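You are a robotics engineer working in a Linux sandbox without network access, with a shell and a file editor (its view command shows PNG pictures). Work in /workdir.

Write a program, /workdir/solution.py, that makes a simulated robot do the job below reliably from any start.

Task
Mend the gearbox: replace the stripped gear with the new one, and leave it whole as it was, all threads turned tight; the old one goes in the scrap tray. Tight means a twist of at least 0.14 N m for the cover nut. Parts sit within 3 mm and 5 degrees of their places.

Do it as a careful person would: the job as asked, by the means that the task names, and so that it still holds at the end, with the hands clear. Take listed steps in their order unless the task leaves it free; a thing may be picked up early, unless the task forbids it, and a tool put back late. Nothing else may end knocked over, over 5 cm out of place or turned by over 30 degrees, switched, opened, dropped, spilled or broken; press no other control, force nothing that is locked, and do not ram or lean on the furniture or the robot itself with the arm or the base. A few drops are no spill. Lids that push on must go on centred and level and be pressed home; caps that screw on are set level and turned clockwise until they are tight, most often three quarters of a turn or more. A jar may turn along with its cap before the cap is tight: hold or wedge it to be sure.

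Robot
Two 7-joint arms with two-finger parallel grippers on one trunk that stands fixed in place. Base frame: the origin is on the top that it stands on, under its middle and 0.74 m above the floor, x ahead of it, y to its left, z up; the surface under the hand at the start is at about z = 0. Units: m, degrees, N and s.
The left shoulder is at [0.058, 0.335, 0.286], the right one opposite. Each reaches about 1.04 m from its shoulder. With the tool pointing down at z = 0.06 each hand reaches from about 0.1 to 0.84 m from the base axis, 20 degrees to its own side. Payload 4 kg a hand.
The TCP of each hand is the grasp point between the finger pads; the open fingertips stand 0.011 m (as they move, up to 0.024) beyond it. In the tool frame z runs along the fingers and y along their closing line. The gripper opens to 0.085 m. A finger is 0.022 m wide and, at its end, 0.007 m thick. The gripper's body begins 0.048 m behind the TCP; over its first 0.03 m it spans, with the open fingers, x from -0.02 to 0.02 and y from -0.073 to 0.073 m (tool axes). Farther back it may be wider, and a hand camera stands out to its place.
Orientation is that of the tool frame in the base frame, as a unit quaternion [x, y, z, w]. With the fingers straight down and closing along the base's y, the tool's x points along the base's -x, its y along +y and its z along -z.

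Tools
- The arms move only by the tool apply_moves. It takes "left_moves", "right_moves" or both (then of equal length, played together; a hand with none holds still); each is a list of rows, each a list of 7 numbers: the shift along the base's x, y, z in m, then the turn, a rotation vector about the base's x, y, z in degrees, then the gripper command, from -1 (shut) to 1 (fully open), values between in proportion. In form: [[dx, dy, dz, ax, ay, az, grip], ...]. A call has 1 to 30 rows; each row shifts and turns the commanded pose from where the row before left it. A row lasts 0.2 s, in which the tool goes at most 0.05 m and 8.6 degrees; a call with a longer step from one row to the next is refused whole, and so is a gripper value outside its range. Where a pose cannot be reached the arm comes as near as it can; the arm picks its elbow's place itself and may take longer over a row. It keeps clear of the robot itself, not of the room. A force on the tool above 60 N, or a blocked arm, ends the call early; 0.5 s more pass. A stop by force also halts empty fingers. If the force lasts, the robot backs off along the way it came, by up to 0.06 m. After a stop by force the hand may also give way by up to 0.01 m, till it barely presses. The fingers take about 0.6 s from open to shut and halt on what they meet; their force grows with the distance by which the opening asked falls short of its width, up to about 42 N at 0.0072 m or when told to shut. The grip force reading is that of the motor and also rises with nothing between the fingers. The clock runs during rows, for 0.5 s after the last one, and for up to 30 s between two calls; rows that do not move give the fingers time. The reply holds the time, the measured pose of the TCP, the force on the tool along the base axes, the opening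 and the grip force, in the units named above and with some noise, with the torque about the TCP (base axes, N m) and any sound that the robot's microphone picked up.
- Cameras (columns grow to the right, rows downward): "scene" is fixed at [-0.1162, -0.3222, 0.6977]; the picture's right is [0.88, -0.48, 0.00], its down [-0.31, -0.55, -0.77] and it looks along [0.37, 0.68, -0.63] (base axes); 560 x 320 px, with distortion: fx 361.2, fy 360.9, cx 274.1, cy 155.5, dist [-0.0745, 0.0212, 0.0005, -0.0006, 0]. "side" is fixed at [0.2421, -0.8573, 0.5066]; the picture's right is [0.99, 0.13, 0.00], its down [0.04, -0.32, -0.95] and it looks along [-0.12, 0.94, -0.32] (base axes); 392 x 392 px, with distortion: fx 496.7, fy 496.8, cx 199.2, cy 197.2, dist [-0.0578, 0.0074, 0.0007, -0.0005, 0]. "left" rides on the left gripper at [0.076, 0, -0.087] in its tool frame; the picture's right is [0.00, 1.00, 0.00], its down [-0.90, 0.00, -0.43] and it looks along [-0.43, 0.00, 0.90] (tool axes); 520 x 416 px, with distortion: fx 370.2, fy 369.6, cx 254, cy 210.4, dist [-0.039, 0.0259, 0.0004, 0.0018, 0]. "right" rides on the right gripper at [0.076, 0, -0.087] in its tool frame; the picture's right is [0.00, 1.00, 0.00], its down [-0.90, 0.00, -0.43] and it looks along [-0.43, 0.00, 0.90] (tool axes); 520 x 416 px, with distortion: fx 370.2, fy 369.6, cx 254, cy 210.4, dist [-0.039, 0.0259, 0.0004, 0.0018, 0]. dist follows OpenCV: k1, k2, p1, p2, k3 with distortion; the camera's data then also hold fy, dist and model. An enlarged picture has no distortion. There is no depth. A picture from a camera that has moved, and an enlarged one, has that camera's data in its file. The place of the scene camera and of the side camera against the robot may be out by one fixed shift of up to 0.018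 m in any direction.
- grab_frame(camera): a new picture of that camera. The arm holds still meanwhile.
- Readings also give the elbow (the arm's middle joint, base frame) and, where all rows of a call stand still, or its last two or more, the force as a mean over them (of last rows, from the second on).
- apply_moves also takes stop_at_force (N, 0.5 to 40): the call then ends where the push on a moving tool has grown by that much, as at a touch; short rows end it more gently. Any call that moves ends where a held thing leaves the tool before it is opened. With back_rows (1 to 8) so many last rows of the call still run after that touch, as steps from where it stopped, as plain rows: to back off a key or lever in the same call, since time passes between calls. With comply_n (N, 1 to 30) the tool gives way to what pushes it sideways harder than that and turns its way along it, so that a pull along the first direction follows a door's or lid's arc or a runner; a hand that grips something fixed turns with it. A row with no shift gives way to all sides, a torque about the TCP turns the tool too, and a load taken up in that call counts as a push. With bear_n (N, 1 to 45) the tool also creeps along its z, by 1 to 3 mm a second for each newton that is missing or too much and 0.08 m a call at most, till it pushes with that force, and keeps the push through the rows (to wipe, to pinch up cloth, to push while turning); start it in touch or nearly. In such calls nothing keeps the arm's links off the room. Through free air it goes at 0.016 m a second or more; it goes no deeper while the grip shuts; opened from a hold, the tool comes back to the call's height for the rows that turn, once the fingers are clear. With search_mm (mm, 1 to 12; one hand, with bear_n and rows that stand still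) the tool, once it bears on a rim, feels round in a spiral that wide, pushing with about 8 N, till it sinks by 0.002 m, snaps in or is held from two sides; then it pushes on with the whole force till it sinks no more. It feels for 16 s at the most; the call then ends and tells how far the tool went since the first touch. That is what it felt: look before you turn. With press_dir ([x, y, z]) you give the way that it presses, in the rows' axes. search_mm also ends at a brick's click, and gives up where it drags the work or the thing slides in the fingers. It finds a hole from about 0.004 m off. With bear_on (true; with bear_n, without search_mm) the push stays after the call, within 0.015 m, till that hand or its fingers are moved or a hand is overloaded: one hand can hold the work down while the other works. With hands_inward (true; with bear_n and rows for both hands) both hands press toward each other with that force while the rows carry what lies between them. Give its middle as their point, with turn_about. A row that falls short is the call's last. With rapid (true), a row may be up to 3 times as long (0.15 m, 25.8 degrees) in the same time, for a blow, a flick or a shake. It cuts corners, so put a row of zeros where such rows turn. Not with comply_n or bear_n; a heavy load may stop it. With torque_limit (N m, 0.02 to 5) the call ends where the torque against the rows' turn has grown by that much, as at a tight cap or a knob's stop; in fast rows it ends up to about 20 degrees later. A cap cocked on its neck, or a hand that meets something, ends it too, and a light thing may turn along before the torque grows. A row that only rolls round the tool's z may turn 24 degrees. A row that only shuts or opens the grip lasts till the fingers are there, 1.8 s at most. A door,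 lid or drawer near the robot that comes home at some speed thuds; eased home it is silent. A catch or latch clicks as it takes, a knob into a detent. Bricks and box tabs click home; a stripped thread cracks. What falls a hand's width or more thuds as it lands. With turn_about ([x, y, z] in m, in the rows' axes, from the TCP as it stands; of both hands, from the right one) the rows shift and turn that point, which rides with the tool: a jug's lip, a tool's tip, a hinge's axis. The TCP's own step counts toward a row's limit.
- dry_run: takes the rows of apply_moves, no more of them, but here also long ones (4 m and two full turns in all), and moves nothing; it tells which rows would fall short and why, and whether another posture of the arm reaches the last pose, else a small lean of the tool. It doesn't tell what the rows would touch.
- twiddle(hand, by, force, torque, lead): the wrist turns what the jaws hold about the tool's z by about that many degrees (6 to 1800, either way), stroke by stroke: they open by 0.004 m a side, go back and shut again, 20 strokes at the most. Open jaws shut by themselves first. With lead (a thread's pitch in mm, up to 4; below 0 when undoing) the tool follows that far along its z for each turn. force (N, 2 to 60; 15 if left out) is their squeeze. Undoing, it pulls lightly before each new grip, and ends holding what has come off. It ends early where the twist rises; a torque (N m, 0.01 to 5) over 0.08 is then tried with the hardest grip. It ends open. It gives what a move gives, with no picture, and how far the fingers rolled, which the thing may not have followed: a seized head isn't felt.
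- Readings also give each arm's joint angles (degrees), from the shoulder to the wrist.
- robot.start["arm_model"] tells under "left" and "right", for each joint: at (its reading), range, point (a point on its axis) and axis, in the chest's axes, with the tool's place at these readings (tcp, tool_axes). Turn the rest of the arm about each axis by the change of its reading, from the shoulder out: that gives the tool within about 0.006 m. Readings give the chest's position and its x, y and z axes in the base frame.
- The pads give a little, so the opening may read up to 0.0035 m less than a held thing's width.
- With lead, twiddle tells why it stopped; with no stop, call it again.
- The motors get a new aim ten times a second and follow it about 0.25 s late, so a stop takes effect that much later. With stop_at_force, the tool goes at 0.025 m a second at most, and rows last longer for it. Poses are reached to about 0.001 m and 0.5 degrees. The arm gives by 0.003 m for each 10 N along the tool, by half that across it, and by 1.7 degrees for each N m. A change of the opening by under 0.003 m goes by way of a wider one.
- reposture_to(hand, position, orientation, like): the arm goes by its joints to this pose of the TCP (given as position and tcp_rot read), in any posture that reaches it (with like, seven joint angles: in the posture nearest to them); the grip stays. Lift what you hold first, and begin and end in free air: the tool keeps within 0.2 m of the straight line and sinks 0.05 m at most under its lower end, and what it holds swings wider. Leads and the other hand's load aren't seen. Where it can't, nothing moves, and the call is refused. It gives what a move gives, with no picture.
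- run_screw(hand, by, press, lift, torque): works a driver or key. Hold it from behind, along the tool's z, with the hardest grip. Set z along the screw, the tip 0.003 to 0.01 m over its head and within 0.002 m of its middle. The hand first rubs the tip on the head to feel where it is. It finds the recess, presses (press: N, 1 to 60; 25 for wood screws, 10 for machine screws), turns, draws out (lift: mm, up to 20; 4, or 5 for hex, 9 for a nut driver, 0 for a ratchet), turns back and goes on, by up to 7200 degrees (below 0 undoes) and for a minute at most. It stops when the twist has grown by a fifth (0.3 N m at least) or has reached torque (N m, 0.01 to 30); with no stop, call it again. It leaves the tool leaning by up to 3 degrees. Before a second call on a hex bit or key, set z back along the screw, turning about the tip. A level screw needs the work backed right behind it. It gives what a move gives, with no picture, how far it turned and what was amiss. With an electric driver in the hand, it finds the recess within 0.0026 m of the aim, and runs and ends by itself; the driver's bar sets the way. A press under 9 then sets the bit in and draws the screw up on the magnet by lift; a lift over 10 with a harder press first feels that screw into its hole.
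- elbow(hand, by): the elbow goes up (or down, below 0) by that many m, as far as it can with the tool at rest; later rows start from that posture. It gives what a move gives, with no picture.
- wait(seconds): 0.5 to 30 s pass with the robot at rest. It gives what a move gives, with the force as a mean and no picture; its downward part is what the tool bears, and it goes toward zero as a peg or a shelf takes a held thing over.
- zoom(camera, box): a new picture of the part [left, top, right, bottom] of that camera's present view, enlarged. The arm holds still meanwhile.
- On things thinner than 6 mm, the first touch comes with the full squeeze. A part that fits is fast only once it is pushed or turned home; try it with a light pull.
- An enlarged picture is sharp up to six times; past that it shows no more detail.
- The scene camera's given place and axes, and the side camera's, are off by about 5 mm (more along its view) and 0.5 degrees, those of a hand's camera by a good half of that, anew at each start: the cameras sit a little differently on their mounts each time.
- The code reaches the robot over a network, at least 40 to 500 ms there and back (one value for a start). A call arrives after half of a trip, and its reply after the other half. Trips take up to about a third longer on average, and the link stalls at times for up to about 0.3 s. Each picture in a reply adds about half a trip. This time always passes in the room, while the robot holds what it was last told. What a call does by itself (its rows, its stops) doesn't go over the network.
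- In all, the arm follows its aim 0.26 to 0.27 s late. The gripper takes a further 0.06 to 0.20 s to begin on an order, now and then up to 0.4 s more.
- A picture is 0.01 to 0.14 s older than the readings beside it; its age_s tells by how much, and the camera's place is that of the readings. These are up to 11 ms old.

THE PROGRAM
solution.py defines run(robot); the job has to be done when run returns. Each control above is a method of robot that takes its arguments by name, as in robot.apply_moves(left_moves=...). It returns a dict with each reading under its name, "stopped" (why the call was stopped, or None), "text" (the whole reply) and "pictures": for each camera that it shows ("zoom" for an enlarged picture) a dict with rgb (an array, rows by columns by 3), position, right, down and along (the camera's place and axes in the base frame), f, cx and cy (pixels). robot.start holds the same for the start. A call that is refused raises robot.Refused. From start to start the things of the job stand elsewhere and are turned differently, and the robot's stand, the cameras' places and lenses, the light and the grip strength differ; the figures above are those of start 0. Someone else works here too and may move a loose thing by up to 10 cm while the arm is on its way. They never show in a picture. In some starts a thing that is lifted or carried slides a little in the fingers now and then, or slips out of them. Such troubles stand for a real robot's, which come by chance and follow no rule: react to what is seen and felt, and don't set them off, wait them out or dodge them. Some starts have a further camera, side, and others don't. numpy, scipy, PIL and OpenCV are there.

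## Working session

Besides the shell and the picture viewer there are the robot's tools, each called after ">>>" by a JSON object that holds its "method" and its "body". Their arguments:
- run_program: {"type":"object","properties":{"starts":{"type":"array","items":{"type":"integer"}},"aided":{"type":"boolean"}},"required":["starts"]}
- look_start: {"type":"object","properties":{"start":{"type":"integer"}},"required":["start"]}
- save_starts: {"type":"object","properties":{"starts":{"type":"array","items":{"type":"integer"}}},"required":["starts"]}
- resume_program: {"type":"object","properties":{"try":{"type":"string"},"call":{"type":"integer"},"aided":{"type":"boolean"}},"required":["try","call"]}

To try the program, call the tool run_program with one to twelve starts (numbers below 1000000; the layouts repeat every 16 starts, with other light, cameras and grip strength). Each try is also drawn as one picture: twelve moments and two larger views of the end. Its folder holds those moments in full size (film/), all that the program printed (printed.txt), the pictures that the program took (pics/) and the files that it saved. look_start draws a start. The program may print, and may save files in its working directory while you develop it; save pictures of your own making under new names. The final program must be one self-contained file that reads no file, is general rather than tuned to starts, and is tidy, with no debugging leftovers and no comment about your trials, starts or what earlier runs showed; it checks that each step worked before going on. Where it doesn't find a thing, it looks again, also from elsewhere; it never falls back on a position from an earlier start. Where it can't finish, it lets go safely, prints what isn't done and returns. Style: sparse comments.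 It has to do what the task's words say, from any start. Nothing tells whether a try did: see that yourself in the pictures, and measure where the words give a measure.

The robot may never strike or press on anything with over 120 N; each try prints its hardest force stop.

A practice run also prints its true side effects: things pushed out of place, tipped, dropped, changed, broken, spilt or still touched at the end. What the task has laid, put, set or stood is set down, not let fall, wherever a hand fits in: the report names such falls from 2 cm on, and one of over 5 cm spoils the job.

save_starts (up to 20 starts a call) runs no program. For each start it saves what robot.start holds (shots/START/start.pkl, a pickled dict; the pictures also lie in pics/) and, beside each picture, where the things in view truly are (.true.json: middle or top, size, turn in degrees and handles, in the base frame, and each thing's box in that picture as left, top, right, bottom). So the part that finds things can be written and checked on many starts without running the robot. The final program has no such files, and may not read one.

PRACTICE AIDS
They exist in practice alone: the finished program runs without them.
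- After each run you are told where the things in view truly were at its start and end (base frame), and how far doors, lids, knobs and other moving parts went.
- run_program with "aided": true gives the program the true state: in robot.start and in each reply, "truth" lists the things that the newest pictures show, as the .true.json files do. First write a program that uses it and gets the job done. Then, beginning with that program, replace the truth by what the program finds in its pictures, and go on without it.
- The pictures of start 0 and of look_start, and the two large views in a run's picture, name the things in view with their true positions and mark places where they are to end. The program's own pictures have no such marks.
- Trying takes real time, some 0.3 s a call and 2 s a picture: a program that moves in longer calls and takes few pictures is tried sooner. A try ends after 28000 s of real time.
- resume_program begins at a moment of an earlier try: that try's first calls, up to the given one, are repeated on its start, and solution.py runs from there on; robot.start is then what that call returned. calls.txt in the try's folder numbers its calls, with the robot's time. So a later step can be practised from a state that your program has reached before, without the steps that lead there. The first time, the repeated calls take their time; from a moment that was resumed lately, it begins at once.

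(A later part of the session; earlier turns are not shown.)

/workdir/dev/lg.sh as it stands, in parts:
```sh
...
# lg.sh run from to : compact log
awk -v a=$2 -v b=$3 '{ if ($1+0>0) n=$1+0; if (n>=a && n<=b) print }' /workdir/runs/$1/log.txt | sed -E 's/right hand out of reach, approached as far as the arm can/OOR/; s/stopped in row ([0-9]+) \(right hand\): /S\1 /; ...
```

>>> {"method": "run_program", "body": {"starts": [69,76,77,78,79,80,81,82,83,84,86,87], "aided": true}}

```text
start 69: the program ran to its end; ended at 1198 s after 840 calls; force stops 0; side effects: none; picture: runs/047_start69/film.png
truly, at the start (base frame, m): new gear middle [0.229, 0.102, 0.024], turned -15.0 degrees; clutch spindle middle [0.16, 0.223, 0.057], turned -90.0 degrees; gear cover middle [0.16, 0.24, 0.058], turned -90.0 degrees; cover nut middle [0.16, 0.278, 0.069], turned -90.0 degrees; stripped gear middle [0.16, 0.247, 0.046], turned -90.0 degrees; scrap tray top [0.071, 0.169, 0.004], turned -8.0 degrees; gearbox leaflet middle [0.385, 0.264, 0.133], turned -88.0 degrees; former cheek middle [0.213, -0.142, 0.02], turned -88.0 degrees; gear block middle [0.17, 0.385, 0.009], turned -90.0 degrees; coil former leaflet middle [0.384, -0.31, 0.133], turned -90.0 degrees
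truly, at the end (base frame, m): new gear middle [0.16, 0.247, 0.046], turned -15.0 degrees; clutch spindle middle [0.16, 0.223, 0.057], turned 157.0 degrees; gear cover middle [0.16, 0.24, 0.058], turned -91.0 degrees; cover nut middle [0.16, 0.278, 0.069], turned 122.0 degrees; stripped gear middle [0.072, 0.17, 0.028], turned -89.0 degrees; scrap tray top [0.071, 0.169, 0.004], turned -8.0 degrees; scrap tray middle [0.071, 0.169, 0.013], turned -8.0 degrees; gear block middle [0.17, 0.385, 0.009], turned -90.0 degrees; gearbox leaflet middle [0.385, 0.264, 0.133], turned -88.0 degrees; former cheek middle [0.125, -0.142, 0.02], turned -90.0 degrees; former cheek middle [0.213, -0.142, 0.02], turned -88.0 degrees; cheek rest middle [0.125, -0.142, 0.009], turned -90.0 degrees; former cheek middle [0.037, -0.142, 0.02], turned -92.0 degrees
drop spindle
The spindle has slipped out.
The nut does not run down its thread.
The gearbox is mended.
sim 1198 s, real 1621 s, 840 calls

start 76: the program ran to its end; ended at 833 s after 448 calls; force stops 0; side effects: none; picture: runs/047_start76/film.png
truly, at the start (base frame, m): new gear middle [0.264, 0.421, 0.024], turned 65.0 degrees; clutch spindle middle [0.16, 0.173, 0.057], turned -90.0 degrees; gear cover middle [0.16, 0.19, 0.058], turned -90.0 degrees; cover nut middle [0.16, 0.228, 0.069], turned -90.0 degrees; stripped gear middle [0.16, 0.197, 0.046], turned -90.0 degrees; scrap tray top [0.189, 0.03, 0.004], turned -87.0 degrees; gearbox leaflet middle [0.354, 0.138, 0.133], turned -93.0 degrees; scrap tray middle [0.189, 0.03, 0.013], turned -87.0 degrees; former cheek middle [0.213, -0.192, 0.02], turned -88.0 degrees; gear block middle [0.17, 0.335, 0.009], turned -90.0 degrees
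truly, at the end (base frame, m): new gear middle [0.16, 0.197, 0.046], turned 32.0 degrees; clutch spindle middle [0.16, 0.173, 0.057], turned -88.0 degrees; gear cover middle [0.16, 0.19, 0.058], turned -91.0 degrees; cover nut middle [0.16, 0.228, 0.069], turned 4.0 degrees; stripped gear middle [0.19, 0.031, 0.028], turned -90.0 degrees; scrap tray top [0.189, 0.03, 0.004], turned -87.0 degrees; gearbox leaflet middle [0.354, 0.138, 0.133], turned -93.0 degrees; gear block middle [0.17, 0.335, 0.009], turned -90.0 degrees; scrap tray middle [0.189, 0.03, 0.013], turned -87.0 degrees; former cheek middle [0.125, -0.192, 0.02], turned -90.0 degrees; former cheek middle [0.213, -0.192, 0.02], turned -88.0 degrees; cheek rest middle [0.125, -0.192, 0.009], turned -90.0 degrees; former cheek middle [0.037, -0.192, 0.02], turned -92.0 degrees
drop cover
The cover has slipped out.
The gearbox is mended.
sim 833 s, real 1060 s, 448 calls

start 77: the program ran to its end; ended at 682 s after 378 calls; force stops 0; side effects: none; picture: runs/047_start77/film.png
truly, at the start (base frame, m): new gear middle [0.245, 0.164, 0.024], turned -144.0 degrees; clutch spindle middle [0.16, 0.173, 0.057], turned -90.0 degrees; gear cover middle [0.16, 0.19, 0.058], turned -90.0 degrees; cover nut middle [0.16, 0.228, 0.069], turned -90.0 degrees; scrap tray top [0.169, 0.017, 0.004], turned -91.0 degrees; gearbox leaflet middle [0.384, 0.19, 0.133], turned -90.0 degrees; scrap tray middle [0.169, 0.017, 0.013], turned -91.0 degrees; former cheek middle [0.213, -0.192, 0.02], turned -88.0 degrees
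truly, at the end (base frame, m): new gear middle [0.16, 0.197, 0.046], turned -137.0 degrees; clutch spindle middle [0.16, 0.173, 0.057], turned -90.0 degrees; gear cover middle [0.16, 0.191, 0.058], turned -90.0 degrees; cover nut middle [0.16, 0.228, 0.069], turned -22.0 degrees; stripped gear middle [0.169, 0.017, 0.028], turned -90.0 degrees; scrap tray top [0.169, 0.017, 0.004], turned -91.0 degrees; gear block middle [0.17, 0.335, 0.009], turned -90.0 degrees; gearbox leaflet middle [0.384, 0.19, 0.133], turned -90.0 degrees; scrap tray middle [0.169, 0.017, 0.013], turned -91.0 degrees; former cheek middle [0.125, -0.192, 0.02], turned -90.0 degrees; former cheek middle [0.213, -0.192, 0.02], turned -88.0 degrees; cheek rest middle [0.125, -0.192, 0.009], turned -90.0 degrees; former cheek middle [0.037, -0.192, 0.02], turned -92.0 degrees
The gearbox is mended.
sim 682 s, real 933 s, 378 calls

start 78: the program ran to its end; ended at 1489 s after 1533 calls; force stops 0; side effects: none; picture: runs/047_start78/film.png
truly, at the start (base frame, m): clutch spindle middle [0.16, 0.173, 0.057], turned -90.0 degrees; gear cover middle [0.16, 0.19, 0.058], turned -90.0 degrees; cover nut middle [0.16, 0.228, 0.069], turned -90.0 degrees; stripped gear middle [0.16, 0.197, 0.046], turned -90.0 degrees; scrap tray top [0.121, 0.0, 0.004], turned -64.0 degrees; gearbox leaflet middle [0.367, 0.194, 0.133], turned -88.0 degrees; former cheek middle [0.213, -0.192, 0.02], turned -88.0 degrees; scrap tray middle [0.121, 0.0, 0.013], turned -64.0 degrees; gear block middle [0.17, 0.335, 0.009], turned -90.0 degrees; former cheek middle [0.125, -0.192, 0.02], turned -90.0 degrees; cheek rest middle [0.125, -0.192, 0.009], turned -90.0 degrees; coil former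 leaflet middle [0.384, -0.36, 0.133], turned -90.0 degrees
truly, at the end (base frame, m): new gear middle [0.16, 0.197, 0.046], turned 165.0 degrees; clutch spindle middle [0.16, 0.173, 0.057], turned -90.0 degrees; gear cover middle [0.159, 0.19, 0.058], turned -90.0 degrees; cover nut middle [0.16, 0.228, 0.075], turned -104.0 degrees; stripped gear middle [0.12, 0.002, 0.028], turned -60.0 degrees; scrap tray top [0.121, 0.0, 0.004], turned -64.0 degrees; gearbox leaflet middle [0.367, 0.194, 0.133], turned -88.0 degrees; scrap tray middle [0.121, 0.0, 0.013], turned -64.0 degrees; gear block middle [0.17, 0.335, 0.009], turned -90.0 degrees; former cheek middle [0.213, -0.192, 0.02], turned -88.0 degrees; former cheek middle [0.125, -0.192, 0.02], turned -90.0 degrees; cheek rest middle [0.125, -0.192, 0.009], turned -90.0 degrees; former cheek middle [0.037, -0.192, 0.02], turned -92.0 degrees
The nut has slipped out.
The new gear is not where it was.
The new gear is out of reach.
The new gear is out of reach.
There is no room to turn the nut.
The nut is out of reach.
The nut is out of reach.
The nut is out of reach.
The nut is out of reach.
The nut is out of reach.
The nut is out of reach.
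The nut is out of reach.
The nut is out of reach.
The nut is out of reach.
The nut is out of reach.
Not finished: too much has gone wrong. Not in place: nut.
sim 1489 s, real 2544 s, 1533 calls

start 79: the program ran to its end; ended at 701 s after 395 calls; force stops 0; side effects: none; picture: runs/047_start79/film.png
truly, at the start (base frame, m): new gear middle [0.06, 0.141, 0.024], turned 34.0 degrees; clutch spindle middle [0.16, 0.173, 0.057], turned -90.0 degrees; gear cover middle [0.16, 0.19, 0.058], turned -90.0 degrees; cover nut middle [0.16, 0.228, 0.069], turned -90.0 degrees; stripped gear middle [0.16, 0.197, 0.046], turned -90.0 degrees; scrap tray top [0.13, 0.023, 0.004], turned -67.0 degrees; gearbox leaflet middle [0.362, 0.169, 0.133], turned -96.0 degrees; gear block middle [0.17, 0.335, 0.009], turned -90.0 degrees; former cheek middle [0.213, -0.192, 0.02], turned -88.0 degrees; scrap tray middle [0.13, 0.023, 0.013], turned -67.0 degrees; coil former leaflet middle [0.384, -0.36, 0.133], turned -90.0 degrees
truly, at the end (base frame, m): new gear middle [0.16, 0.197, 0.046], turned 46.0 degrees; clutch spindle middle [0.16, 0.173, 0.057], turned -93.0 degrees; gear cover middle [0.16, 0.19, 0.058], turned -91.0 degrees; cover nut middle [0.16, 0.228, 0.069], turned 35.0 degrees; stripped gear middle [0.13, 0.024, 0.028], turned -90.0 degrees; scrap tray top [0.13, 0.023, 0.004], turned -67.0 degrees; gearbox leaflet middle [0.362, 0.169, 0.133], turned -96.0 degrees; gear block middle [0.17, 0.335, 0.009], turned -90.0 degrees; scrap tray middle [0.13, 0.023, 0.013], turned -67.0 degrees; former cheek middle [0.125, -0.192, 0.02], turned -90.0 degrees; former cheek middle [0.213, -0.192, 0.02], turned -88.0 degrees; cheek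 rest middle [0.125, -0.192, 0.009], turned -90.0 degrees; former cheek middle [0.037, -0.192, 0.02], turned -92.0 degrees
drop spindle
The spindle has slipped out.
The gearbox is mended.
sim 701 s, real 995 s, 395 calls

start 80: the program ran to its end; ended at 1072 s after 679 calls; force stops 0; side effects: none; picture: runs/047_start80/film.png
truly, at the start (base frame, m): new gear middle [0.262, 0.419, 0.024], turned -95.0 degrees; clutch spindle middle [0.16, 0.173, 0.057], turned -90.0 degrees; gear cover middle [0.16, 0.19, 0.058], turned -90.0 degrees; cover nut middle [0.16, 0.228, 0.069], turned -90.0 degrees; stripped gear middle [0.16, 0.197, 0.046], turned -90.0 degrees; scrap tray top [0.177, 0.039, 0.004], turned -106.0 degrees; gearbox leaflet middle [0.391, 0.153, 0.133], turned -90.0 degrees; scrap tray middle [0.177, 0.039, 0.013], turned -106.0 degrees; gear block middle [0.17, 0.335, 0.009], turned -90.0 degrees; former cheek middle [0.213, -0.192, 0.02], turned -88.0 degrees
truly, at the end (base frame, m): new gear middle [0.16, 0.197, 0.046], turned -91.0 degrees; clutch spindle middle [0.16, 0.173, 0.057], turned -142.0 degrees; gear cover middle [0.16, 0.19, 0.058], turned -90.0 degrees; cover nut middle [0.16, 0.228, 0.069], turned 27.0 degrees; stripped gear middle [0.178, 0.04, 0.028], turned -90.0 degrees; scrap tray top [0.177, 0.039, 0.004], turned -106.0 degrees; scrap tray middle [0.177, 0.039, 0.013], turned -106.0 degrees; gearbox leaflet middle [0.391, 0.153, 0.133], turned -90.0 degrees; former cheek middle [0.125, -0.192, 0.02], turned -90.0 degrees; former cheek middle [0.213, -0.192, 0.02], turned -88.0 degrees; cheek rest middle [0.125, -0.192, 0.009], turned -90.0 degrees; former cheek middle [0.037, -0.192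, 0.02], turned -92.0 degrees; gear block middle [0.17, 0.335, 0.009], turned -90.0 degrees
drop spindle
The spindle has slipped out.
The spindle does not come down to the bench.
No hold on the spindle.
The nut is not where it was.
The gearbox is mended.
sim 1072 s, real 1478 s, 679 calls

start 81: the program ran to its end; ended at 750 s after 427 calls; force stops 0; side effects: none; picture: runs/047_start81/film.png
truly, at the start (base frame, m): new gear middle [0.239, 0.323, 0.024], turned 78.0 degrees; clutch spindle middle [0.16, 0.173, 0.057], turned -90.0 degrees; gear cover middle [0.16, 0.19, 0.058], turned -90.0 degrees; cover nut middle [0.16, 0.228, 0.069], turned -90.0 degrees; stripped gear middle [0.16, 0.197, 0.046], turned -90.0 degrees; scrap tray top [0.011, 0.18, 0.004], turned 171.0 degrees; gearbox leaflet middle [0.39, 0.182, 0.133], turned -89.0 degrees; gear block middle [0.17, 0.335, 0.009], turned -90.0 degrees
truly, at the end (base frame, m): new gear middle [0.16, 0.197, 0.046], turned 78.0 degrees; clutch spindle middle [0.16, 0.172, 0.057], turned -90.0 degrees; gear cover middle [0.16, 0.189, 0.058], turned -90.0 degrees; cover nut middle [0.16, 0.228, 0.069], turned 36.0 degrees; stripped gear middle [0.011, 0.179, 0.028], turned -90.0 degrees; scrap tray top [0.011, 0.18, 0.004], turned 171.0 degrees; gear block middle [0.17, 0.335, 0.009], turned -90.0 degrees; scrap tray middle [0.011, 0.18, 0.013], turned 171.0 degrees; gearbox leaflet middle [0.39, 0.182, 0.133], turned -89.0 degrees; former cheek middle [0.125, -0.192, 0.02], turned -90.0 degrees; cheek rest middle [0.125, -0.192, 0.009], turned -90.0 degrees; former cheek middle [0.037, -0.192, 0.02], turned -92.0 degrees
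drop cover
The cover has slipped out.
The gearbox is mended.
sim 750 s, real 973 s, 427 calls

start 82: the program ran to its end; ended at 862 s after 467 calls; force stops 0; side effects: none; picture: runs/047_start82/film.png
truly, at the start (base frame, m): new gear middle [0.241, 0.186, 0.024], turned 70.0 degrees; clutch spindle middle [0.16, 0.173, 0.057], turned -90.0 degrees; gear cover middle [0.16, 0.19, 0.058], turned -90.0 degrees; cover nut middle [0.16, 0.228, 0.069], turned -90.0 degrees; stripped gear middle [0.16, 0.197, 0.046], turned -90.0 degrees; scrap tray top [0.044, 0.172, 0.004], turned -12.0 degrees; gearbox leaflet middle [0.391, 0.178, 0.133], turned -90.0 degrees; former cheek middle [0.213, -0.192, 0.02], turned -88.0 degrees; former cheek middle [0.125, -0.192, 0.02], turned -90.0 degrees; cheek rest middle [0.125, -0.192, 0.009], turned -90.0 degrees; gear block middle [0.17, 0.335, 0.009], turned -90.0 degrees; scrap tray middle [0.044, 0.172, 0.013], turned -12.0 degrees; coil former leaflet middle [0.384, -0.36, 0.133], turned -90.0 degrees
truly, at the end (base frame, m): new gear middle [0.16, 0.197, 0.046], turned 71.0 degrees; clutch spindle middle [0.16, 0.173, 0.057], turned -90.0 degrees; gear cover middle [0.16, 0.19, 0.058], turned -90.0 degrees; cover nut middle [0.16, 0.228, 0.069], turned 135.0 degrees; stripped gear middle [0.044, 0.173, 0.028], turned -89.0 degrees; scrap tray top [0.044, 0.172, 0.004], turned -12.0 degrees; scrap tray middle [0.044, 0.172, 0.013], turned -12.0 degrees; gear block middle [0.17, 0.335, 0.009], turned -90.0 degrees; gearbox leaflet middle [0.391, 0.178, 0.133], turned -90.0 degrees; former cheek middle [0.125, -0.192, 0.02], turned -90.0 degrees; former cheek middle [0.213, -0.192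, 0.02], turned -88.0 degrees; cheek rest middle [0.125, -0.192, 0.009], turned -90.0 degrees; former cheek middle [0.037, -0.192, 0.02], turned -92.0 degrees
drop nut
The nut has slipped out.
The gearbox is mended.
sim 862 s, real 1124 s, 467 calls

start 83: the program ran to its end; ended at 939 s after 570 calls; force stops 0; side effects: none; picture: runs/047_start83/film.png
truly, at the start (base frame, m): new gear middle [0.238, 0.304, 0.024], turned 177.0 degrees; clutch spindle middle [0.16, 0.173, 0.057], turned -90.0 degrees; gear cover middle [0.16, 0.19, 0.058], turned -90.0 degrees; cover nut middle [0.16, 0.228, 0.069], turned -90.0 degrees; stripped gear middle [0.16, 0.197, 0.046], turned -90.0 degrees; scrap tray top [0.141, 0.032, 0.004], turned -103.0 degrees; gearbox leaflet middle [0.384, 0.193, 0.133], turned -89.0 degrees; scrap tray middle [0.141, 0.032, 0.013], turned -103.0 degrees; former cheek middle [0.213, -0.192, 0.02], turned -88.0 degrees
truly, at the end (base frame, m): new gear middle [0.16, 0.197, 0.046], turned -178.0 degrees; clutch spindle middle [0.16, 0.172, 0.057], turned -88.0 degrees; gear cover middle [0.159, 0.189, 0.058], turned -91.0 degrees; cover nut middle [0.16, 0.228, 0.069], turned -120.0 degrees; stripped gear middle [0.141, 0.031, 0.028], turned -90.0 degrees; scrap tray top [0.141, 0.032, 0.004], turned -103.0 degrees; gear block middle [0.17, 0.335, 0.009], turned -90.0 degrees; gearbox leaflet middle [0.384, 0.193, 0.133], turned -89.0 degrees; scrap tray middle [0.141, 0.032, 0.013], turned -103.0 degrees; former cheek middle [0.125, -0.192, 0.02], turned -90.0 degrees; former cheek middle [0.213, -0.192, 0.02], turned -88.0 degrees; cheek rest middle [0.125, -0.192, 0.009], turned -90.0 degrees;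 former cheek middle [0.037, -0.192, 0.02], turned -92.0 degrees
drop nut
The nut has slipped out.
The nut does not come down to the bench.
The nut does not come down to the bench.
The nut does not come down to the bench.
The gearbox is mended.
sim 939 s, real 1241 s, 570 calls

start 84: the program ran to its end; ended at 1246 s after 655 calls; force stops 0; side effects: none; picture: runs/047_start84/film.png
truly, at the start (base frame, m): new gear middle [0.05, 0.146, 0.024], turned -16.0 degrees; clutch spindle middle [0.16, 0.173, 0.057], turned -90.0 degrees; gear cover middle [0.16, 0.19, 0.058], turned -90.0 degrees; cover nut middle [0.16, 0.228, 0.069], turned -90.0 degrees; stripped gear middle [0.16, 0.197, 0.046], turned -90.0 degrees; scrap tray top [0.123, 0.037, 0.004], turned -91.0 degrees; gearbox leaflet middle [0.36, 0.206, 0.133], turned -85.0 degrees; gear block middle [0.17, 0.335, 0.009], turned -90.0 degrees; scrap tray middle [0.123, 0.037, 0.013], turned -91.0 degrees; former cheek middle [0.213, -0.192, 0.02], turned -88.0 degrees
truly, at the end (base frame, m): new gear middle [0.16, 0.197, 0.046], turned -5.0 degrees; clutch spindle middle [0.16, 0.173, 0.057], turned -154.0 degrees; gear cover middle [0.16, 0.19, 0.058], turned -90.0 degrees; cover nut middle [0.16, 0.228, 0.069], turned -38.0 degrees; stripped gear middle [0.124, 0.038, 0.028], turned -105.0 degrees; scrap tray top [0.123, 0.037, 0.004], turned -91.0 degrees; gearbox leaflet middle [0.36, 0.206, 0.133], turned -85.0 degrees; gear block middle [0.17, 0.335, 0.009], turned -90.0 degrees; scrap tray middle [0.123, 0.037, 0.013], turned -91.0 degrees; former cheek middle [0.125, -0.192, 0.02], turned -90.0 degrees; former cheek middle [0.213, -0.192, 0.02], turned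 -88.0 degrees; cheek rest middle [0.125, -0.192, 0.009], turned -90.0 degrees; former cheek middle [0.037, -0.192, 0.02], turned -92.0 degrees
The nut has slipped out.
drop spindle
The spindle has slipped out.
The new gear is not where it was.
The gearbox is mended.
sim 1245 s, real 1558 s, 655 calls

start 86: the program ran to its end; ended at 1923 s after 2414 calls; force stops 0; side effects: none; picture: runs/047_start86/film.png
truly, at the start (base frame, m): new gear middle [0.249, 0.389, 0.024], turned -141.0 degrees; clutch spindle middle [0.16, 0.173, 0.057], turned -90.0 degrees; gear cover middle [0.16, 0.19, 0.058], turned -90.0 degrees; cover nut middle [0.16, 0.228, 0.069], turned -90.0 degrees; stripped gear middle [0.16, 0.197, 0.046], turned -90.0 degrees; scrap tray top [0.209, 0.003, 0.004], turned -124.0 degrees; gearbox leaflet middle [0.389, 0.204, 0.133], turned -90.0 degrees; scrap tray middle [0.209, 0.003, 0.013], turned -124.0 degrees; gear block middle [0.17, 0.335, 0.009], turned -90.0 degrees; former cheek middle [0.213, -0.192, 0.02], turned -88.0 degrees
truly, at the end (base frame, m): new gear middle [0.16, 0.197, 0.046], turned -155.0 degrees; clutch spindle middle [0.16, 0.173, 0.057], turned 150.0 degrees; gear cover middle [0.16, 0.19, 0.058], turned -90.0 degrees; cover nut middle [0.09, 0.04, 0.007], turned -95.0 degrees; stripped gear middle [0.209, 0.002, 0.028], turned -90.0 degrees; scrap tray top [0.209, 0.003, 0.004], turned -124.0 degrees; scrap tray middle [0.209, 0.003, 0.013], turned -124.0 degrees; former cheek middle [0.125, -0.192, 0.02], turned -90.0 degrees; cheek rest middle [0.125, -0.192, 0.009], turned -90.0 degrees; former cheek middle [0.037, -0.192, 0.02], turned -92.0 degrees; former cheek middle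 [0.213, -0.192, 0.02], turned -88.0 degrees; gear block middle [0.17, 0.335, 0.009], turned -90.0 degrees; gearbox leaflet middle [0.389, 0.204, 0.133], turned -90.0 degrees
drop nut
The nut has slipped out.
The new gear is not where it was.
The hand was stopped on its way.
The nut has slipped out.
The nut is out of reach.
The nut is out of reach.
The nut is out of reach.
There is no way to put the nut down.
There is no way to put the nut down.
There is no way to put the nut down.
There is no way to put the nut down.
There is no way to put the nut down.
There is no way to put the nut down.
There is no way to put the nut down.
There is no way to put the nut down.
Not finished: too much has gone wrong. Not in place: nut.
sim 1923 s, real 3264 s, 2414 calls

start 87: the program ran to its end; ended at 652 s after 351 calls; force stops 0; side effects: none; picture: runs/047_start87/film.png
truly, at the start (base frame, m): new gear middle [0.085, 0.101, 0.024], turned -32.0 degrees; clutch spindle middle [0.16, 0.173, 0.057], turned -90.0 degrees; gear cover middle [0.16, 0.19, 0.058], turned -90.0 degrees; cover nut middle [0.16, 0.228, 0.069], turned -90.0 degrees; scrap tray top [0.168, -0.001, 0.004], turned -79.0 degrees; gearbox leaflet middle [0.379, 0.157, 0.133], turned -90.0 degrees; scrap tray middle [0.168, -0.001, 0.013], turned -79.0 degrees; former cheek middle [0.213, -0.192, 0.02], turned -88.0 degrees; gear block middle [0.17, 0.335, 0.009], turned -90.0 degrees
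truly, at the end (base frame, m): new gear middle [0.16, 0.197, 0.046], turned -32.0 degrees; clutch spindle middle [0.16, 0.173, 0.057], turned -89.0 degrees; gear cover middle [0.16, 0.19, 0.058], turned -90.0 degrees; cover nut middle [0.16, 0.228, 0.069], turned 44.0 degrees; stripped gear middle [0.169, 0.0, 0.028], turned -90.0 degrees; scrap tray top [0.168, -0.001, 0.004], turned -79.0 degrees; gearbox leaflet middle [0.379, 0.157, 0.133], turned -90.0 degrees; gear block middle [0.17, 0.335, 0.009], turned -90.0 degrees; scrap tray middle [0.168, -0.001, 0.013], turned -79.0 degrees; former cheek middle [0.125, -0.192, 0.02], turned -90.0 degrees; former cheek middle [0.213, -0.192, 0.02], turned -88.0 degrees; cheek rest middle [0.125, -0.192, 0.009], turned -90.0 degrees
The gearbox is mended.
sim 652 s, real 823 s, 351 calls
```

```bash
cd /workdir; n=$(grep -n "no room to turn" runs/047_start78/log.txt | head -1 | cut -d: -f1); sed -n "$((n-32)),$((n+16))p" runs/047_start78/log.txt | sed -E 's/F\[[^]]*\] M\[[^]]*\] //; s/right hand would fall short: row [0-9, ]+//; s/(new g|spind|cover|strip|forme|cheek)\[[^]]*\] y-?[0-9]+ t[0-9]+//g' | cut -c1-170 | awk '{ if ($2=="dry") { d++; if (d<=3) print } else { d=0; print } }'; python3 - <<'E'
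L=[eval(l) for l in open('/workdir/runs/047_start78/joints.txt')]
last=None
for n,name,j,e,p,q,rows in L[::22]: print(n,name[:3],[round(x) for x in j],[round(100*x) for x in e],[round(100*x) for x in p])
E
```

```text
1215 app2 t1299.2 [236.7 31.4 35.8] y-44.9 l0.0 w20.2 g22 stop=10 E[11, -7, 62] nut[238, 30, 13] y-56 t1 
1216 app2 t1300.7 [237.4 31.6 41.7] y-44.9 l0.0 w20.2 g22 stop=5 E[11, -8, 62] nut[239, 30, 19] y-56 t1 
# == seat nut
1217 rep t1303.2 [237.4 31.6 41.4] y-44.9 l0.0 w20.2 g21  E[11, -8, 62] nut[239, 30, 18] y-56 t1 
1218 dry ok
1219 app16 t1307.9 [160.7 228.5 107.8] y-90.0 l0.0 w20.2 g22  E[1, -1, 56] nut[161, 226, 85] y-101 t1 
1220 pic held nut
# held nut 0.81 err [-0.3, 2.5, 3.7] t1/1 change [-0.2, 0.1, 0.0]
1221 app2 t1309.7 [158.8 225.7 100.3] y-90.5 l-0.7 w20.2 g22 stop=4 E[1, -1, 55] nut[159, 224, 77] y-101 t1 
1222 app1 t1310.8 [158.7 227.0 101.1] y-90.6 l-0.7 w20.2 g22  E[1, -1, 55] nut[159, 225, 78] y-101 t1 
1223 app1 t1311.9 [160.3 228.0 100.8] y-90.6 l-0.7 w20.2 g22  E[1, -1, 55] nut[160, 226, 78] y-101 t1 
1224 app1 t1312.9 [160.0 228.5 100.1] y-90.5 l-0.8 w20.2 g22  E[1, -1, 55] nut[160, 227, 77] y-102 t4 
1225 app1 t1314.0 [161.2 227.8 101.0] y-90.6 l-0.7 w20.2 g22  E[1, 0, 55] nut[161, 226, 78] y-102 t4 
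1226 app5 t1315.3 [159.9 228.4 98.4] y-90.5 l-0.6 w20.2 g22 stop=3 E[1, -1, 55] nut[160, 227, 75] y-102 t0 stopped in row 3 (right hand): the force on the tool changed by
1227 app12 t1318.5 [159.9 228.3 98.4] y-90.5 l-0.5 w20.2 g22 bear=5,comp=1.5,pres=[0, 0, -1] E[1, -1, 55] 
# SEARCH 4.2999
1228 app2 t1332.1 [159.8 230.3 95.9] y-90.3 l0.3 w20.2 g22 bear=8,sear=4,pres=[0, 0, -1] E[1, -1, 55] nut[160, 228, 75] y-104 t0 the right tool went since the first touch
# short 1.7999
# == tighten
1229 app1 t1333.3 [159.9 230.3 95.9] y-90.3 l0.3 w27.9 g0  E[1, -1, 55] 
1230 dry no 26: (row 6: the arm would meet the robot's body; short by 0.0 m and 5.0 degrees; another posture of the arm reaches the last pose)
1231 dry no 26: (row 7: the arm would meet the robot's body; short by 0.0 m and 7.0 degrees; another posture of the arm reaches the last pose)
1232 dry no 26: (row 7: the arm would meet the robot's body; short by 0.0 m and 6.0 degrees; another posture of the arm reaches the last pose)
# TROUBLE there is no room to turn the nut
1242 app1 t1338.2 [159.8 230.3 95.9] y-90.3 l0.3 w36.1 g0  E[1, -1, 55] 
1243 app8 t1340.6 [159.5 231.2 130.9] y-90.3 l0.4 w36.1 g0 stop=10 E[1, -2, 56]  
1244 dry ok
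1245 app5 t1343.0 [191.5 119.9 141.6] y-90.3 l0.2 w36.1 g0  E[2, -8, 62]  
# == tighten
1246 app1 t1344.4 [191.5 119.8 141.4] y-90.3 l0.1 w28.0 g0  E[2, -8, 62] 
1247 dry no 17: (row 7: the arm would meet the robot's body; short by 0.005 m and 5.0 degrees; another posture of the arm reaches the last pose)
1248 dry no 21: (row 10: the arm would meet the robot's body; short by 0.0 m and 6.0 degrees; another posture of the arm reaches the last pose)
1249 dry no 21: (row 8: the arm would meet the robot's body; short by 0.001 m and 5.0 degrees; another posture of the arm reaches the last pose)
1 rep [48, 24, 0, 83, 0, 74, 132] [18, -21, 67] [38, 2, 27]
44 app [69, 49, -20, 76, 18, 58, -6] [18, -4, 57] [16, 23, 9]
66 app [95, 48, 28, 79, -24, 59, -168] [4, -2, 57] [16, 23, 9]
88 app [69, 48, -20, 76, 18, 59, -6] [17, -4, 57] [16, 23, 10]
114 app [78, 32, -12, 105, 9, 44, -49] [11, -11, 64] [9, 10, 11]
150 app [80, 43, -14, 103, 25, 38, 69] [11, -5, 59] [9, 13, 3]
187 app [92, 45, 22, 87, -20, 52, -153] [5, -3, 58] [16, 19, 8]
217 app [84, 32, 16, 106, -13, 44, -121] [9, -11, 64] [18, 9, 11]
248 app [87, 28, 10, 127, -12, 25, -112] [8, -13, 65] [12, 0, 6]
341 wai [96, 70, -45, 27, 42, 90, -115] [2, 6, 43] [-11, 35, 13]
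445 app [63, 22, 8, 114, -4, 44, -8] [14, -19, 68] [26, -1, 14]
721 app [101, 68, -14, 26, 13, 87, -108] [-1, 5, 45] [-11, 35, 12]
940 app [75, 26, 20, 110, -12, 46, -93] [11, -15, 66] [26, 2, 13]
1054 app [88, 28, -4, 131, 63, 40, -147] [7, -13, 66] [22, -2, 10]
1083 app [73, 44, -10, 84, 9, 53, -161] [15, -5, 59] [16, 20, 9]
1111 app [72, 41, -10, 91, 8, 47, -160] [15, -7, 61] [16, 17, 9]
1139 app [85, 43, 11, 88, -10, 49, -161] [9, -4, 59] [16, 19, 8]
1192 app [91, 56, -8, 95, 48, 79, -160] [6, 2, 52] [23, 4, 8]
1221 app [100, 50, 39, 77, 148, -64, -148] [1, -1, 55] [16, 23, 10]
1331 app [102, 37, 44, 97, 150, -58, -138] [1, -7, 62] [19, 12, 14]
1503 app [102, 37, 44, 98, 150, -58, -137] [1, -8, 62] [19, 12, 14]
```

```bash
cd /workdir; cat > dev/lg2.sh <<'E'
#!/bin/bash
# lg2.sh run pattern before after [occurrence]
f=/workdir/runs/$1/log.txt; n=$(grep -n "$2" $f | sed -n "${5:-1}p" | cut -d: -f1)
sed -E 's/F\[[^]]*\] M\[[^]]*\] //; s/right hand would fall short: row [0-9, ]+//; s/(forme|cheek|coil |gearb|gear )\[[^]]*\] y-?[0-9]+ t[0-9]+ ?//g; s/; (no clear|another) posture.*//; s/ \(1 is at the shoulder\)//; s/stopped in row ([0-9]+) \(right hand\): /S\1 /; s/the force on the tool changed by as much as was asked.*/force/' $f | awk -v n=$n '{ if ($2=="dry") { d++; if (d<=2 && $3!="ok") print (NR==n?"@":"") $0 } else { if (d>3) print "  ..." d " dry"; d=0; print (NR==n?"@":"") $0 } }' | grep -B$3 -A$4 "^@" | cut -c1-165
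E
chmod +x dev/lg2.sh; grep "^#" runs/047_start86/log.txt | awk '/stopped on its way/{p=1} p' | cut -c1-120 | head -42; dev/lg2.sh 047_start86 "stopped on its way" 5 3; python3 - <<'E'
L=[eval(l) for l in open('/workdir/runs/047_start86/joints.txt')]
for n,name,j,e,p,q,rows in L[240::24]: print(n,name[:3],[round(x) for x in j],[round(100*x) for x in e],[round(100*x) for x in p])
E
```

```text
# TROUBLE the hand was stopped on its way
# held nut 0.82 err [-0.2, 0.6, -0.4] t14/14 change [0.1, 0.0, 0.0]
# == set down nut
# held nut 0.81 err [0.0, 0.3, -0.1] t0/1 change [0.1, -0.0, 0.0]
# short -0.8091
# look nut 0.82 err [0.7, -1.8, 7.0] t0/0
# == find scrap tray
# lying 0.24 err [3.2, -3.8, -0.5] t0/0
# lying 0.25 err [-0.8, -6.6, -0.5] t0/0
# lying 0.23 err [2.5, -7.7, -0.5] t0/0
# guesses [('0.69 0.62', 'err [0.4, -0.6, -0.5] t0/0'), ('0.69 0.62', 'err [0.4, -0.6, -0.5] t0/0'), ('0.69 0.62', 'err 
# watch 0.24 err [-7.4, -2.0, -0.5] t0/0
# inspect scrap tray 0.77 err [0.2, -0.3, -0.5] t0/0
# == find stripped gear
# lying 0.49 err [-0.8, -0.8, -4.0] t0/0
# watch 0.58 err [-0.9, -0.9, -4.0] t0/0
# velocity [0.0092, 0.0005, 0.0] 0.53 0.54
# inspect stripped gear 0.62 err [-0.3, -0.4, 0.0] t0/0
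# == pick nut
# look nut 0.80 err [0.3, 3.1, 7.0] t0/0
# held nut 0.60 err [0.0, 4.3, 7.0] t0/0 change [1.2, -0.1, 0.0]
# == seat nut
# TROUBLE the nut has slipped out
# == find nut
# lying 0.72 err [0.1, -1.5, 0.0] t180/180
# watch 0.86 err [-0.6, -1.7, 0.0] t180/180
# velocity [-0.0034, -0.029, 0.0] 0.72 0.72
# inspect nut 0.80 err [-0.1, -0.5, 0.0] t180/180
# == pick nut
# TROUBLE the nut is out of reach
# == find nut
# lying 0.78 err [-0.2, -1.6, 0.0] t180/180
# watch 0.87 err [-0.6, -1.3, 0.0] t180/180
# velocity [-0.0123, 0.0011, 0.0] 0.72 0.72
# inspect nut 0.80 err [-0.3, -0.7, 0.0] t180/180
# == pick nut
# TROUBLE the nut is out of reach
# == find nut
# lying 0.79 err [0.6, -0.3, 0.0] t180/180
# watch 0.88 err [0.6, -0.4, 0.0] t180/180
# velocity [-0.0008, -0.0041, 0.0] 0.71 0.70
# inspect nut 0.80 err [-0.2, -0.7, 0.0] t180/180
376 app2 t681.5 [84.6 132.7 31.7] y-0.7 l-35.2 w19.8 g34 stop=10 E[4, 1, 54] nut[93, 133, 15] y-90 t90 
377 app2 t682.9 [85.3 131.9 37.2] y-0.7 l-35.2 w19.8 g33 stop=5 E[4, 0, 54] nut[94, 132, 21] y-90 t90 
# == set down nut
379 app19 t691.6 [216.5 117.5 92.6] y-101.3 l40.5 w19.8 g32  E[20, -14, 64] nut[219, 131, 80] y104 t14 
380 app4 t697.0 [217.4 119.0 96.3] y-100.6 l41.4 w19.8 g33  E[43, -22, 44] nut[220, 133, 84] y104 t14 the right upper arm leant on something, up to 147 N | hardest p
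@# TROUBLE the hand was stopped on its way
381 app8 t699.4 [218.0 118.7 132.3] y-100.9 l40.8 w19.8 g33 stop=10 E[42, -24, 48] nut[221, 133, 120] y104 t14 hardest press of base, trunk or arm so far: 145 N | st
382 pic held nut
# held nut 0.82 err [-0.2, 0.6, -0.4] t14/14 change [0.1, 0.0, 0.0]
344 app [86, 36, 5, 121, -7, 23, -30] [8, -8, 63] [11, 4, 3]
374 app [94, 54, -22, 97, 58, 65, 27] [4, 1, 53] [8, 13, 3]
407 elb [125, 21, 74, 116, 157, -60, -175] [-2, -20, 68] [19, -2, 21]
531 app [102, 40, 28, 115, 147, -34, -141] [1, -6, 61] [11, 7, 3]
716 app [96, 30, 35, 115, 155, -43, -136] [4, -12, 65] [19, 3, 11]
1070 app [106, 63, 89, 96, 122, -103, -161] [-3, 3, 47] [20, 5, 15]
1142 app [113, 44, 43, 116, 134, -44, -159] [-5, -5, 58] [9, 4, 3]
1249 app [91, 57, 76, 106, 122, -95, -175] [7, 3, 51] [23, 0, 12]
1681 app [104, 72, 82, 112, 107, -111, -176] [-3, 6, 41] [10, 4, 8]
```

```bash
cd /workdir; python3 - <<'E'
L=[eval(l) for l in open('/workdir/runs/047_start86/joints.txt')]
for n,name,j,e,p,q,rows in L:
    if 372<=n<=392: print(n,name[:3],[round(x) for x in j],[round(100*x) for x in e],[round(100*x) for x in p], len(rows or []))
import glob, numpy as np
for d in sorted(glob.glob('/workdir/runs/04[67]_*')):
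    L=[eval(l) for l in open(d+'/joints.txt')]
    J=np.array([x[2] for x in L]); E=np.array([x[3] for x in L])
    k=np.flatnonzero(J[:,5]<0)
    print(d[-11:], 'min j6 %.0f'%J[:,5].min(), 'max|j5| %.0f'%np.abs(J[:,4]).max(), 'Ex %.2f'%E[:,0].max(), ('first flip %d'%L[k[0]][0]) if len(k) else '', end=' | ')
E
```

```text
372 app [94, 54, -22, 97, 58, 65, 27] [4, 1, 53] [8, 13, 3] 7
373 app [94, 54, -22, 97, 58, 65, 27] [4, 1, 53] [8, 13, 3] 1
374 app [94, 54, -22, 97, 58, 65, 27] [4, 1, 53] [8, 13, 3] 1
376 app [94, 54, -22, 97, 58, 65, 27] [4, 1, 54] [8, 13, 3] 2
377 app [94, 53, -23, 97, 58, 65, 28] [4, 0, 54] [9, 13, 4] 2
379 app [53, 34, -15, 138, 3, -31, 12] [20, -14, 64] [22, 12, 9] 19
380 app [18, 69, -79, 137, -52, -62, 88] [43, -22, 44] [22, 12, 10] 4
381 app [16, 63, -84, 135, -61, -59, 92] [42, -24, 48] [22, 12, 13] 8
384 app [14, 66, -83, 139, -55, -56, 93] [43, -25, 47] [20, 11, 13] 2
385 elb [57, 28, -6, 140, 25, -30, -3] [17, -17, 66] [20, 11, 13] 0
386 app [14, 58, -38, 142, 51, -30, 37] [40, -25, 51] [12, 6, 8] 7
387 elb [32, 50, -12, 143, 68, -49, 18] [33, -17, 56] [12, 6, 8] 0
388 app [33, 51, -12, 144, 66, -50, 20] [34, -16, 55] [12, 5, 7] 1
390 app [35, 60, -9, 141, 62, -54, 28] [36, -12, 49] [12, 6, 3] 10
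391 app [35, 60, -9, 142, 62, -54, 28] [36, -13, 50] [12, 6, 3] 1
392 app [35, 60, -9, 142, 62, -54, 28] [36, -13, 50] [12, 6, 3] 1
046_start64 min j6 10 max|j5| 35 Ex 0.17  | 046_start65 min j6 19 max|j5| 54 Ex 0.29  | 046_start66 min j6 20 max|j5| 33 Ex 0.19  | 046_start67 min j6 16 max|j5| 28 Ex 0.18  | 046_start68 min j6 18 max|j5| 48 Ex 0.21  | 046_start69 min j6 55 max|j5| 37 Ex 0.16  | 046_start70 min j6 30 max|j5| 29 Ex 0.19  | 046_start71 min j6 27 max|j5| 34 Ex 0.20  | 046_start72 min j6 13 max|j5| 33 Ex 0.18  | 046_start73 min j6 14 max|j5| 45 Ex 0.24  | 046_start74 min j6 13 max|j5| 33 Ex 0.18  | 046_start75 min j6 12 max|j5| 30 Ex 0.18  | 047_start69 min j6 -73 max|j5| 173 Ex 0.41 first flip 290 | 047_start76 min j6 32 max|j5| 38 Ex 0.20  | 047_start77 min j6 31 max|j5| 29 Ex 0.19  | 047_start78 min j6 -69 max|j5| 160 Ex 0.24 first flip 1205 | 047_start79 min j6 11 max|j5| 35 Ex 0.21  | 047_start80 min j6 16 max|j5| 39 Ex 0.20  | 047_start81 min j6 26 max|j5| 34 Ex 0.18  | 047_start82 min j6 3 max|j5| 105 Ex 0.34  | 047_start83 min j6 15 max|j5| 44 Ex 0.27  | 047_start84 min j6 -42 max|j5| 67 Ex 0.44 first flip 541 | 047_start86 min j6 -118 max|j5| 174 Ex 0.43 first flip 379 | 047_start87 min j6 29 max|j5| 32 Ex 0.21  | 
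```

```bash
cd /workdir; dev/lg2.sh 047_start83 "does not come down" 16 1 | sed -E 's/E\[[^]]*\] //' | cut -c1-150; echo; grep -n "== tighten" runs/047_start69/log.txt | head -1; awk '/== seat nut/{p=1} /does not run down/{exit} p' runs/047_start69/log.txt | grep "^#\|torq\|bear" | sed -E 's/F\[[^]]*\] //; s/E\[[^]]*\] //; s/(new g|spind|cover|strip)\[[^]]*\] y-?[0-9]+ t[0-9]+//g; s/stopped in row ([0-9]+) \(right hand\): /S\1 /' | cut -c1-140 | head -30
```

```text
370 app1 t562.2 [160.6 228.4 102.2] y-165.2 l-1.9 w19.9 g32  nut[156, 227, 76] y-143 t9 
371 app1 t563.0 [160.3 228.0 102.1] y-165.2 l-2.1 w19.9 g32  nut[156, 227, 76] y-143 t10 
372 app5 t564.1 [160.1 227.8 102.2] y-165.2 l-2.1 w19.9 g32 stop=3 nut[156, 227, 76] y-142 t9 S3 force
373 app12 t567.1 [160.4 227.9 102.0] y-165.2 l-2.1 w19.9 g32 bear=5,comp=1.5,pres=[0, 0, -1] nut[156, 227, 76] y-143 t10 
# short 6.361
374 app9 t569.5 [160.1 227.5 133.4] y-165.2 l-2.1 w19.9 g32 stop=10 nut[156, 226, 107] y-143 t10 
# == set down nut
376 app10 t574.6 [70.2 130.6 81.0] y-180.0 l-2.4 w19.9 g32  nut[65, 130, 55] y-157 t9 
377 app1 t575.4 [70.2 130.3 77.9] y-180.0 l-2.4 w19.9 g32 stop=4 nut[65, 130, 52] y-157 t9 
378 pic held nut
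# held nut 0.59 err [4.5, 0.1, 5.3] t0/9 change [-0.1, 0.0, 0.0]
379 app10 t578.6 [72.2 130.0 34.0] y-180.1 l-2.1 w19.9 g32 stop=4 nut[68, 130, 8] y-157 t9 S10 force
# short 6.3607
380 app3 t579.8 [72.6 130.7 63.2] y-180.0 l-2.1 w19.9 g32  nut[68, 130, 37] y-157 t9 
381 pic held nut
# held nut 0.56 err [3.9, 0.6, 5.6] t0/9 change [-0.1, 0.0, 0.0]
@# TROUBLE the nut does not come down to the bench
382 app8 t582.4 [72.0 130.2 99.8] y-180.0 l-2.1 w19.9 g32 stop=10 nut[67, 130, 74] y-157 t9 

739:# == tighten
# == seat nut
# held nut 0.61 err [-0.1, -0.1, -0.3] t0/0 change [-0.1, 0.1, 0.0]
614 app12 t842.1 [160.0 276.6 94.5] y-270.6 l0.1 M[-0.01, -0.03, 0.0] w19.9 g31 bear=5,comp=1.5,pres=[0, 0, -1] nut[160, 277, 75] y-117 t0 r
# short -0.2004
# == tighten
# span -270.6483 -150
628 app16 t858.3 [161.0 276.2 95.4] y-239.6 l-0.1 M[0.03, -0.08, 0.0] w20.1 g31 bear=4,comp=2 nut[160, 278, 75] y153 t0 right hand out of re
632 app16 t866.1 [161.0 276.3 94.9] y-232.6 l-0.1 M[-0.01, -0.03, 0.0] w20.0 g31 bear=4,comp=2 nut[160, 277, 75] y70 t0 stops so far: 1 | st
# nut gap 5.4667 0.79 err [-0.1, 0.1, -0.5] t0/0
636 app16 t873.3 [160.9 276.1 95.3] y-234.1 l-0.3 M[-0.02, -0.02, 0.0] w20.0 g31 bear=4,comp=2 nut[160, 277, 74] y-14 t0 stops so far: 2 | s
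# nut gap 5.0962 0.78 err [-0.1, 0.1, 0.1] t0/0
640 app16 t880.6 [161.2 275.4 95.1] y-235.2 l-0.4 M[0.0, -0.03, -0.01] w20.0 g31 bear=4,comp=2 nut[160, 277, 74] y-99 t0 stops so far: 3 | S
# nut gap 4.835 0.78 err [-0.0, 0.2, -0.2] t0/0
# == unscrew
# span -270 -150
# turned 361.3086
# == set down nut
# held nut 0.78 err [-0.7, -0.1, -0.8] t0/0 change [-0.1, 0.2, 1.9]
# short -0.5694
# look nut 0.81 err [-0.7, -0.3, 0.0] t0/0
```

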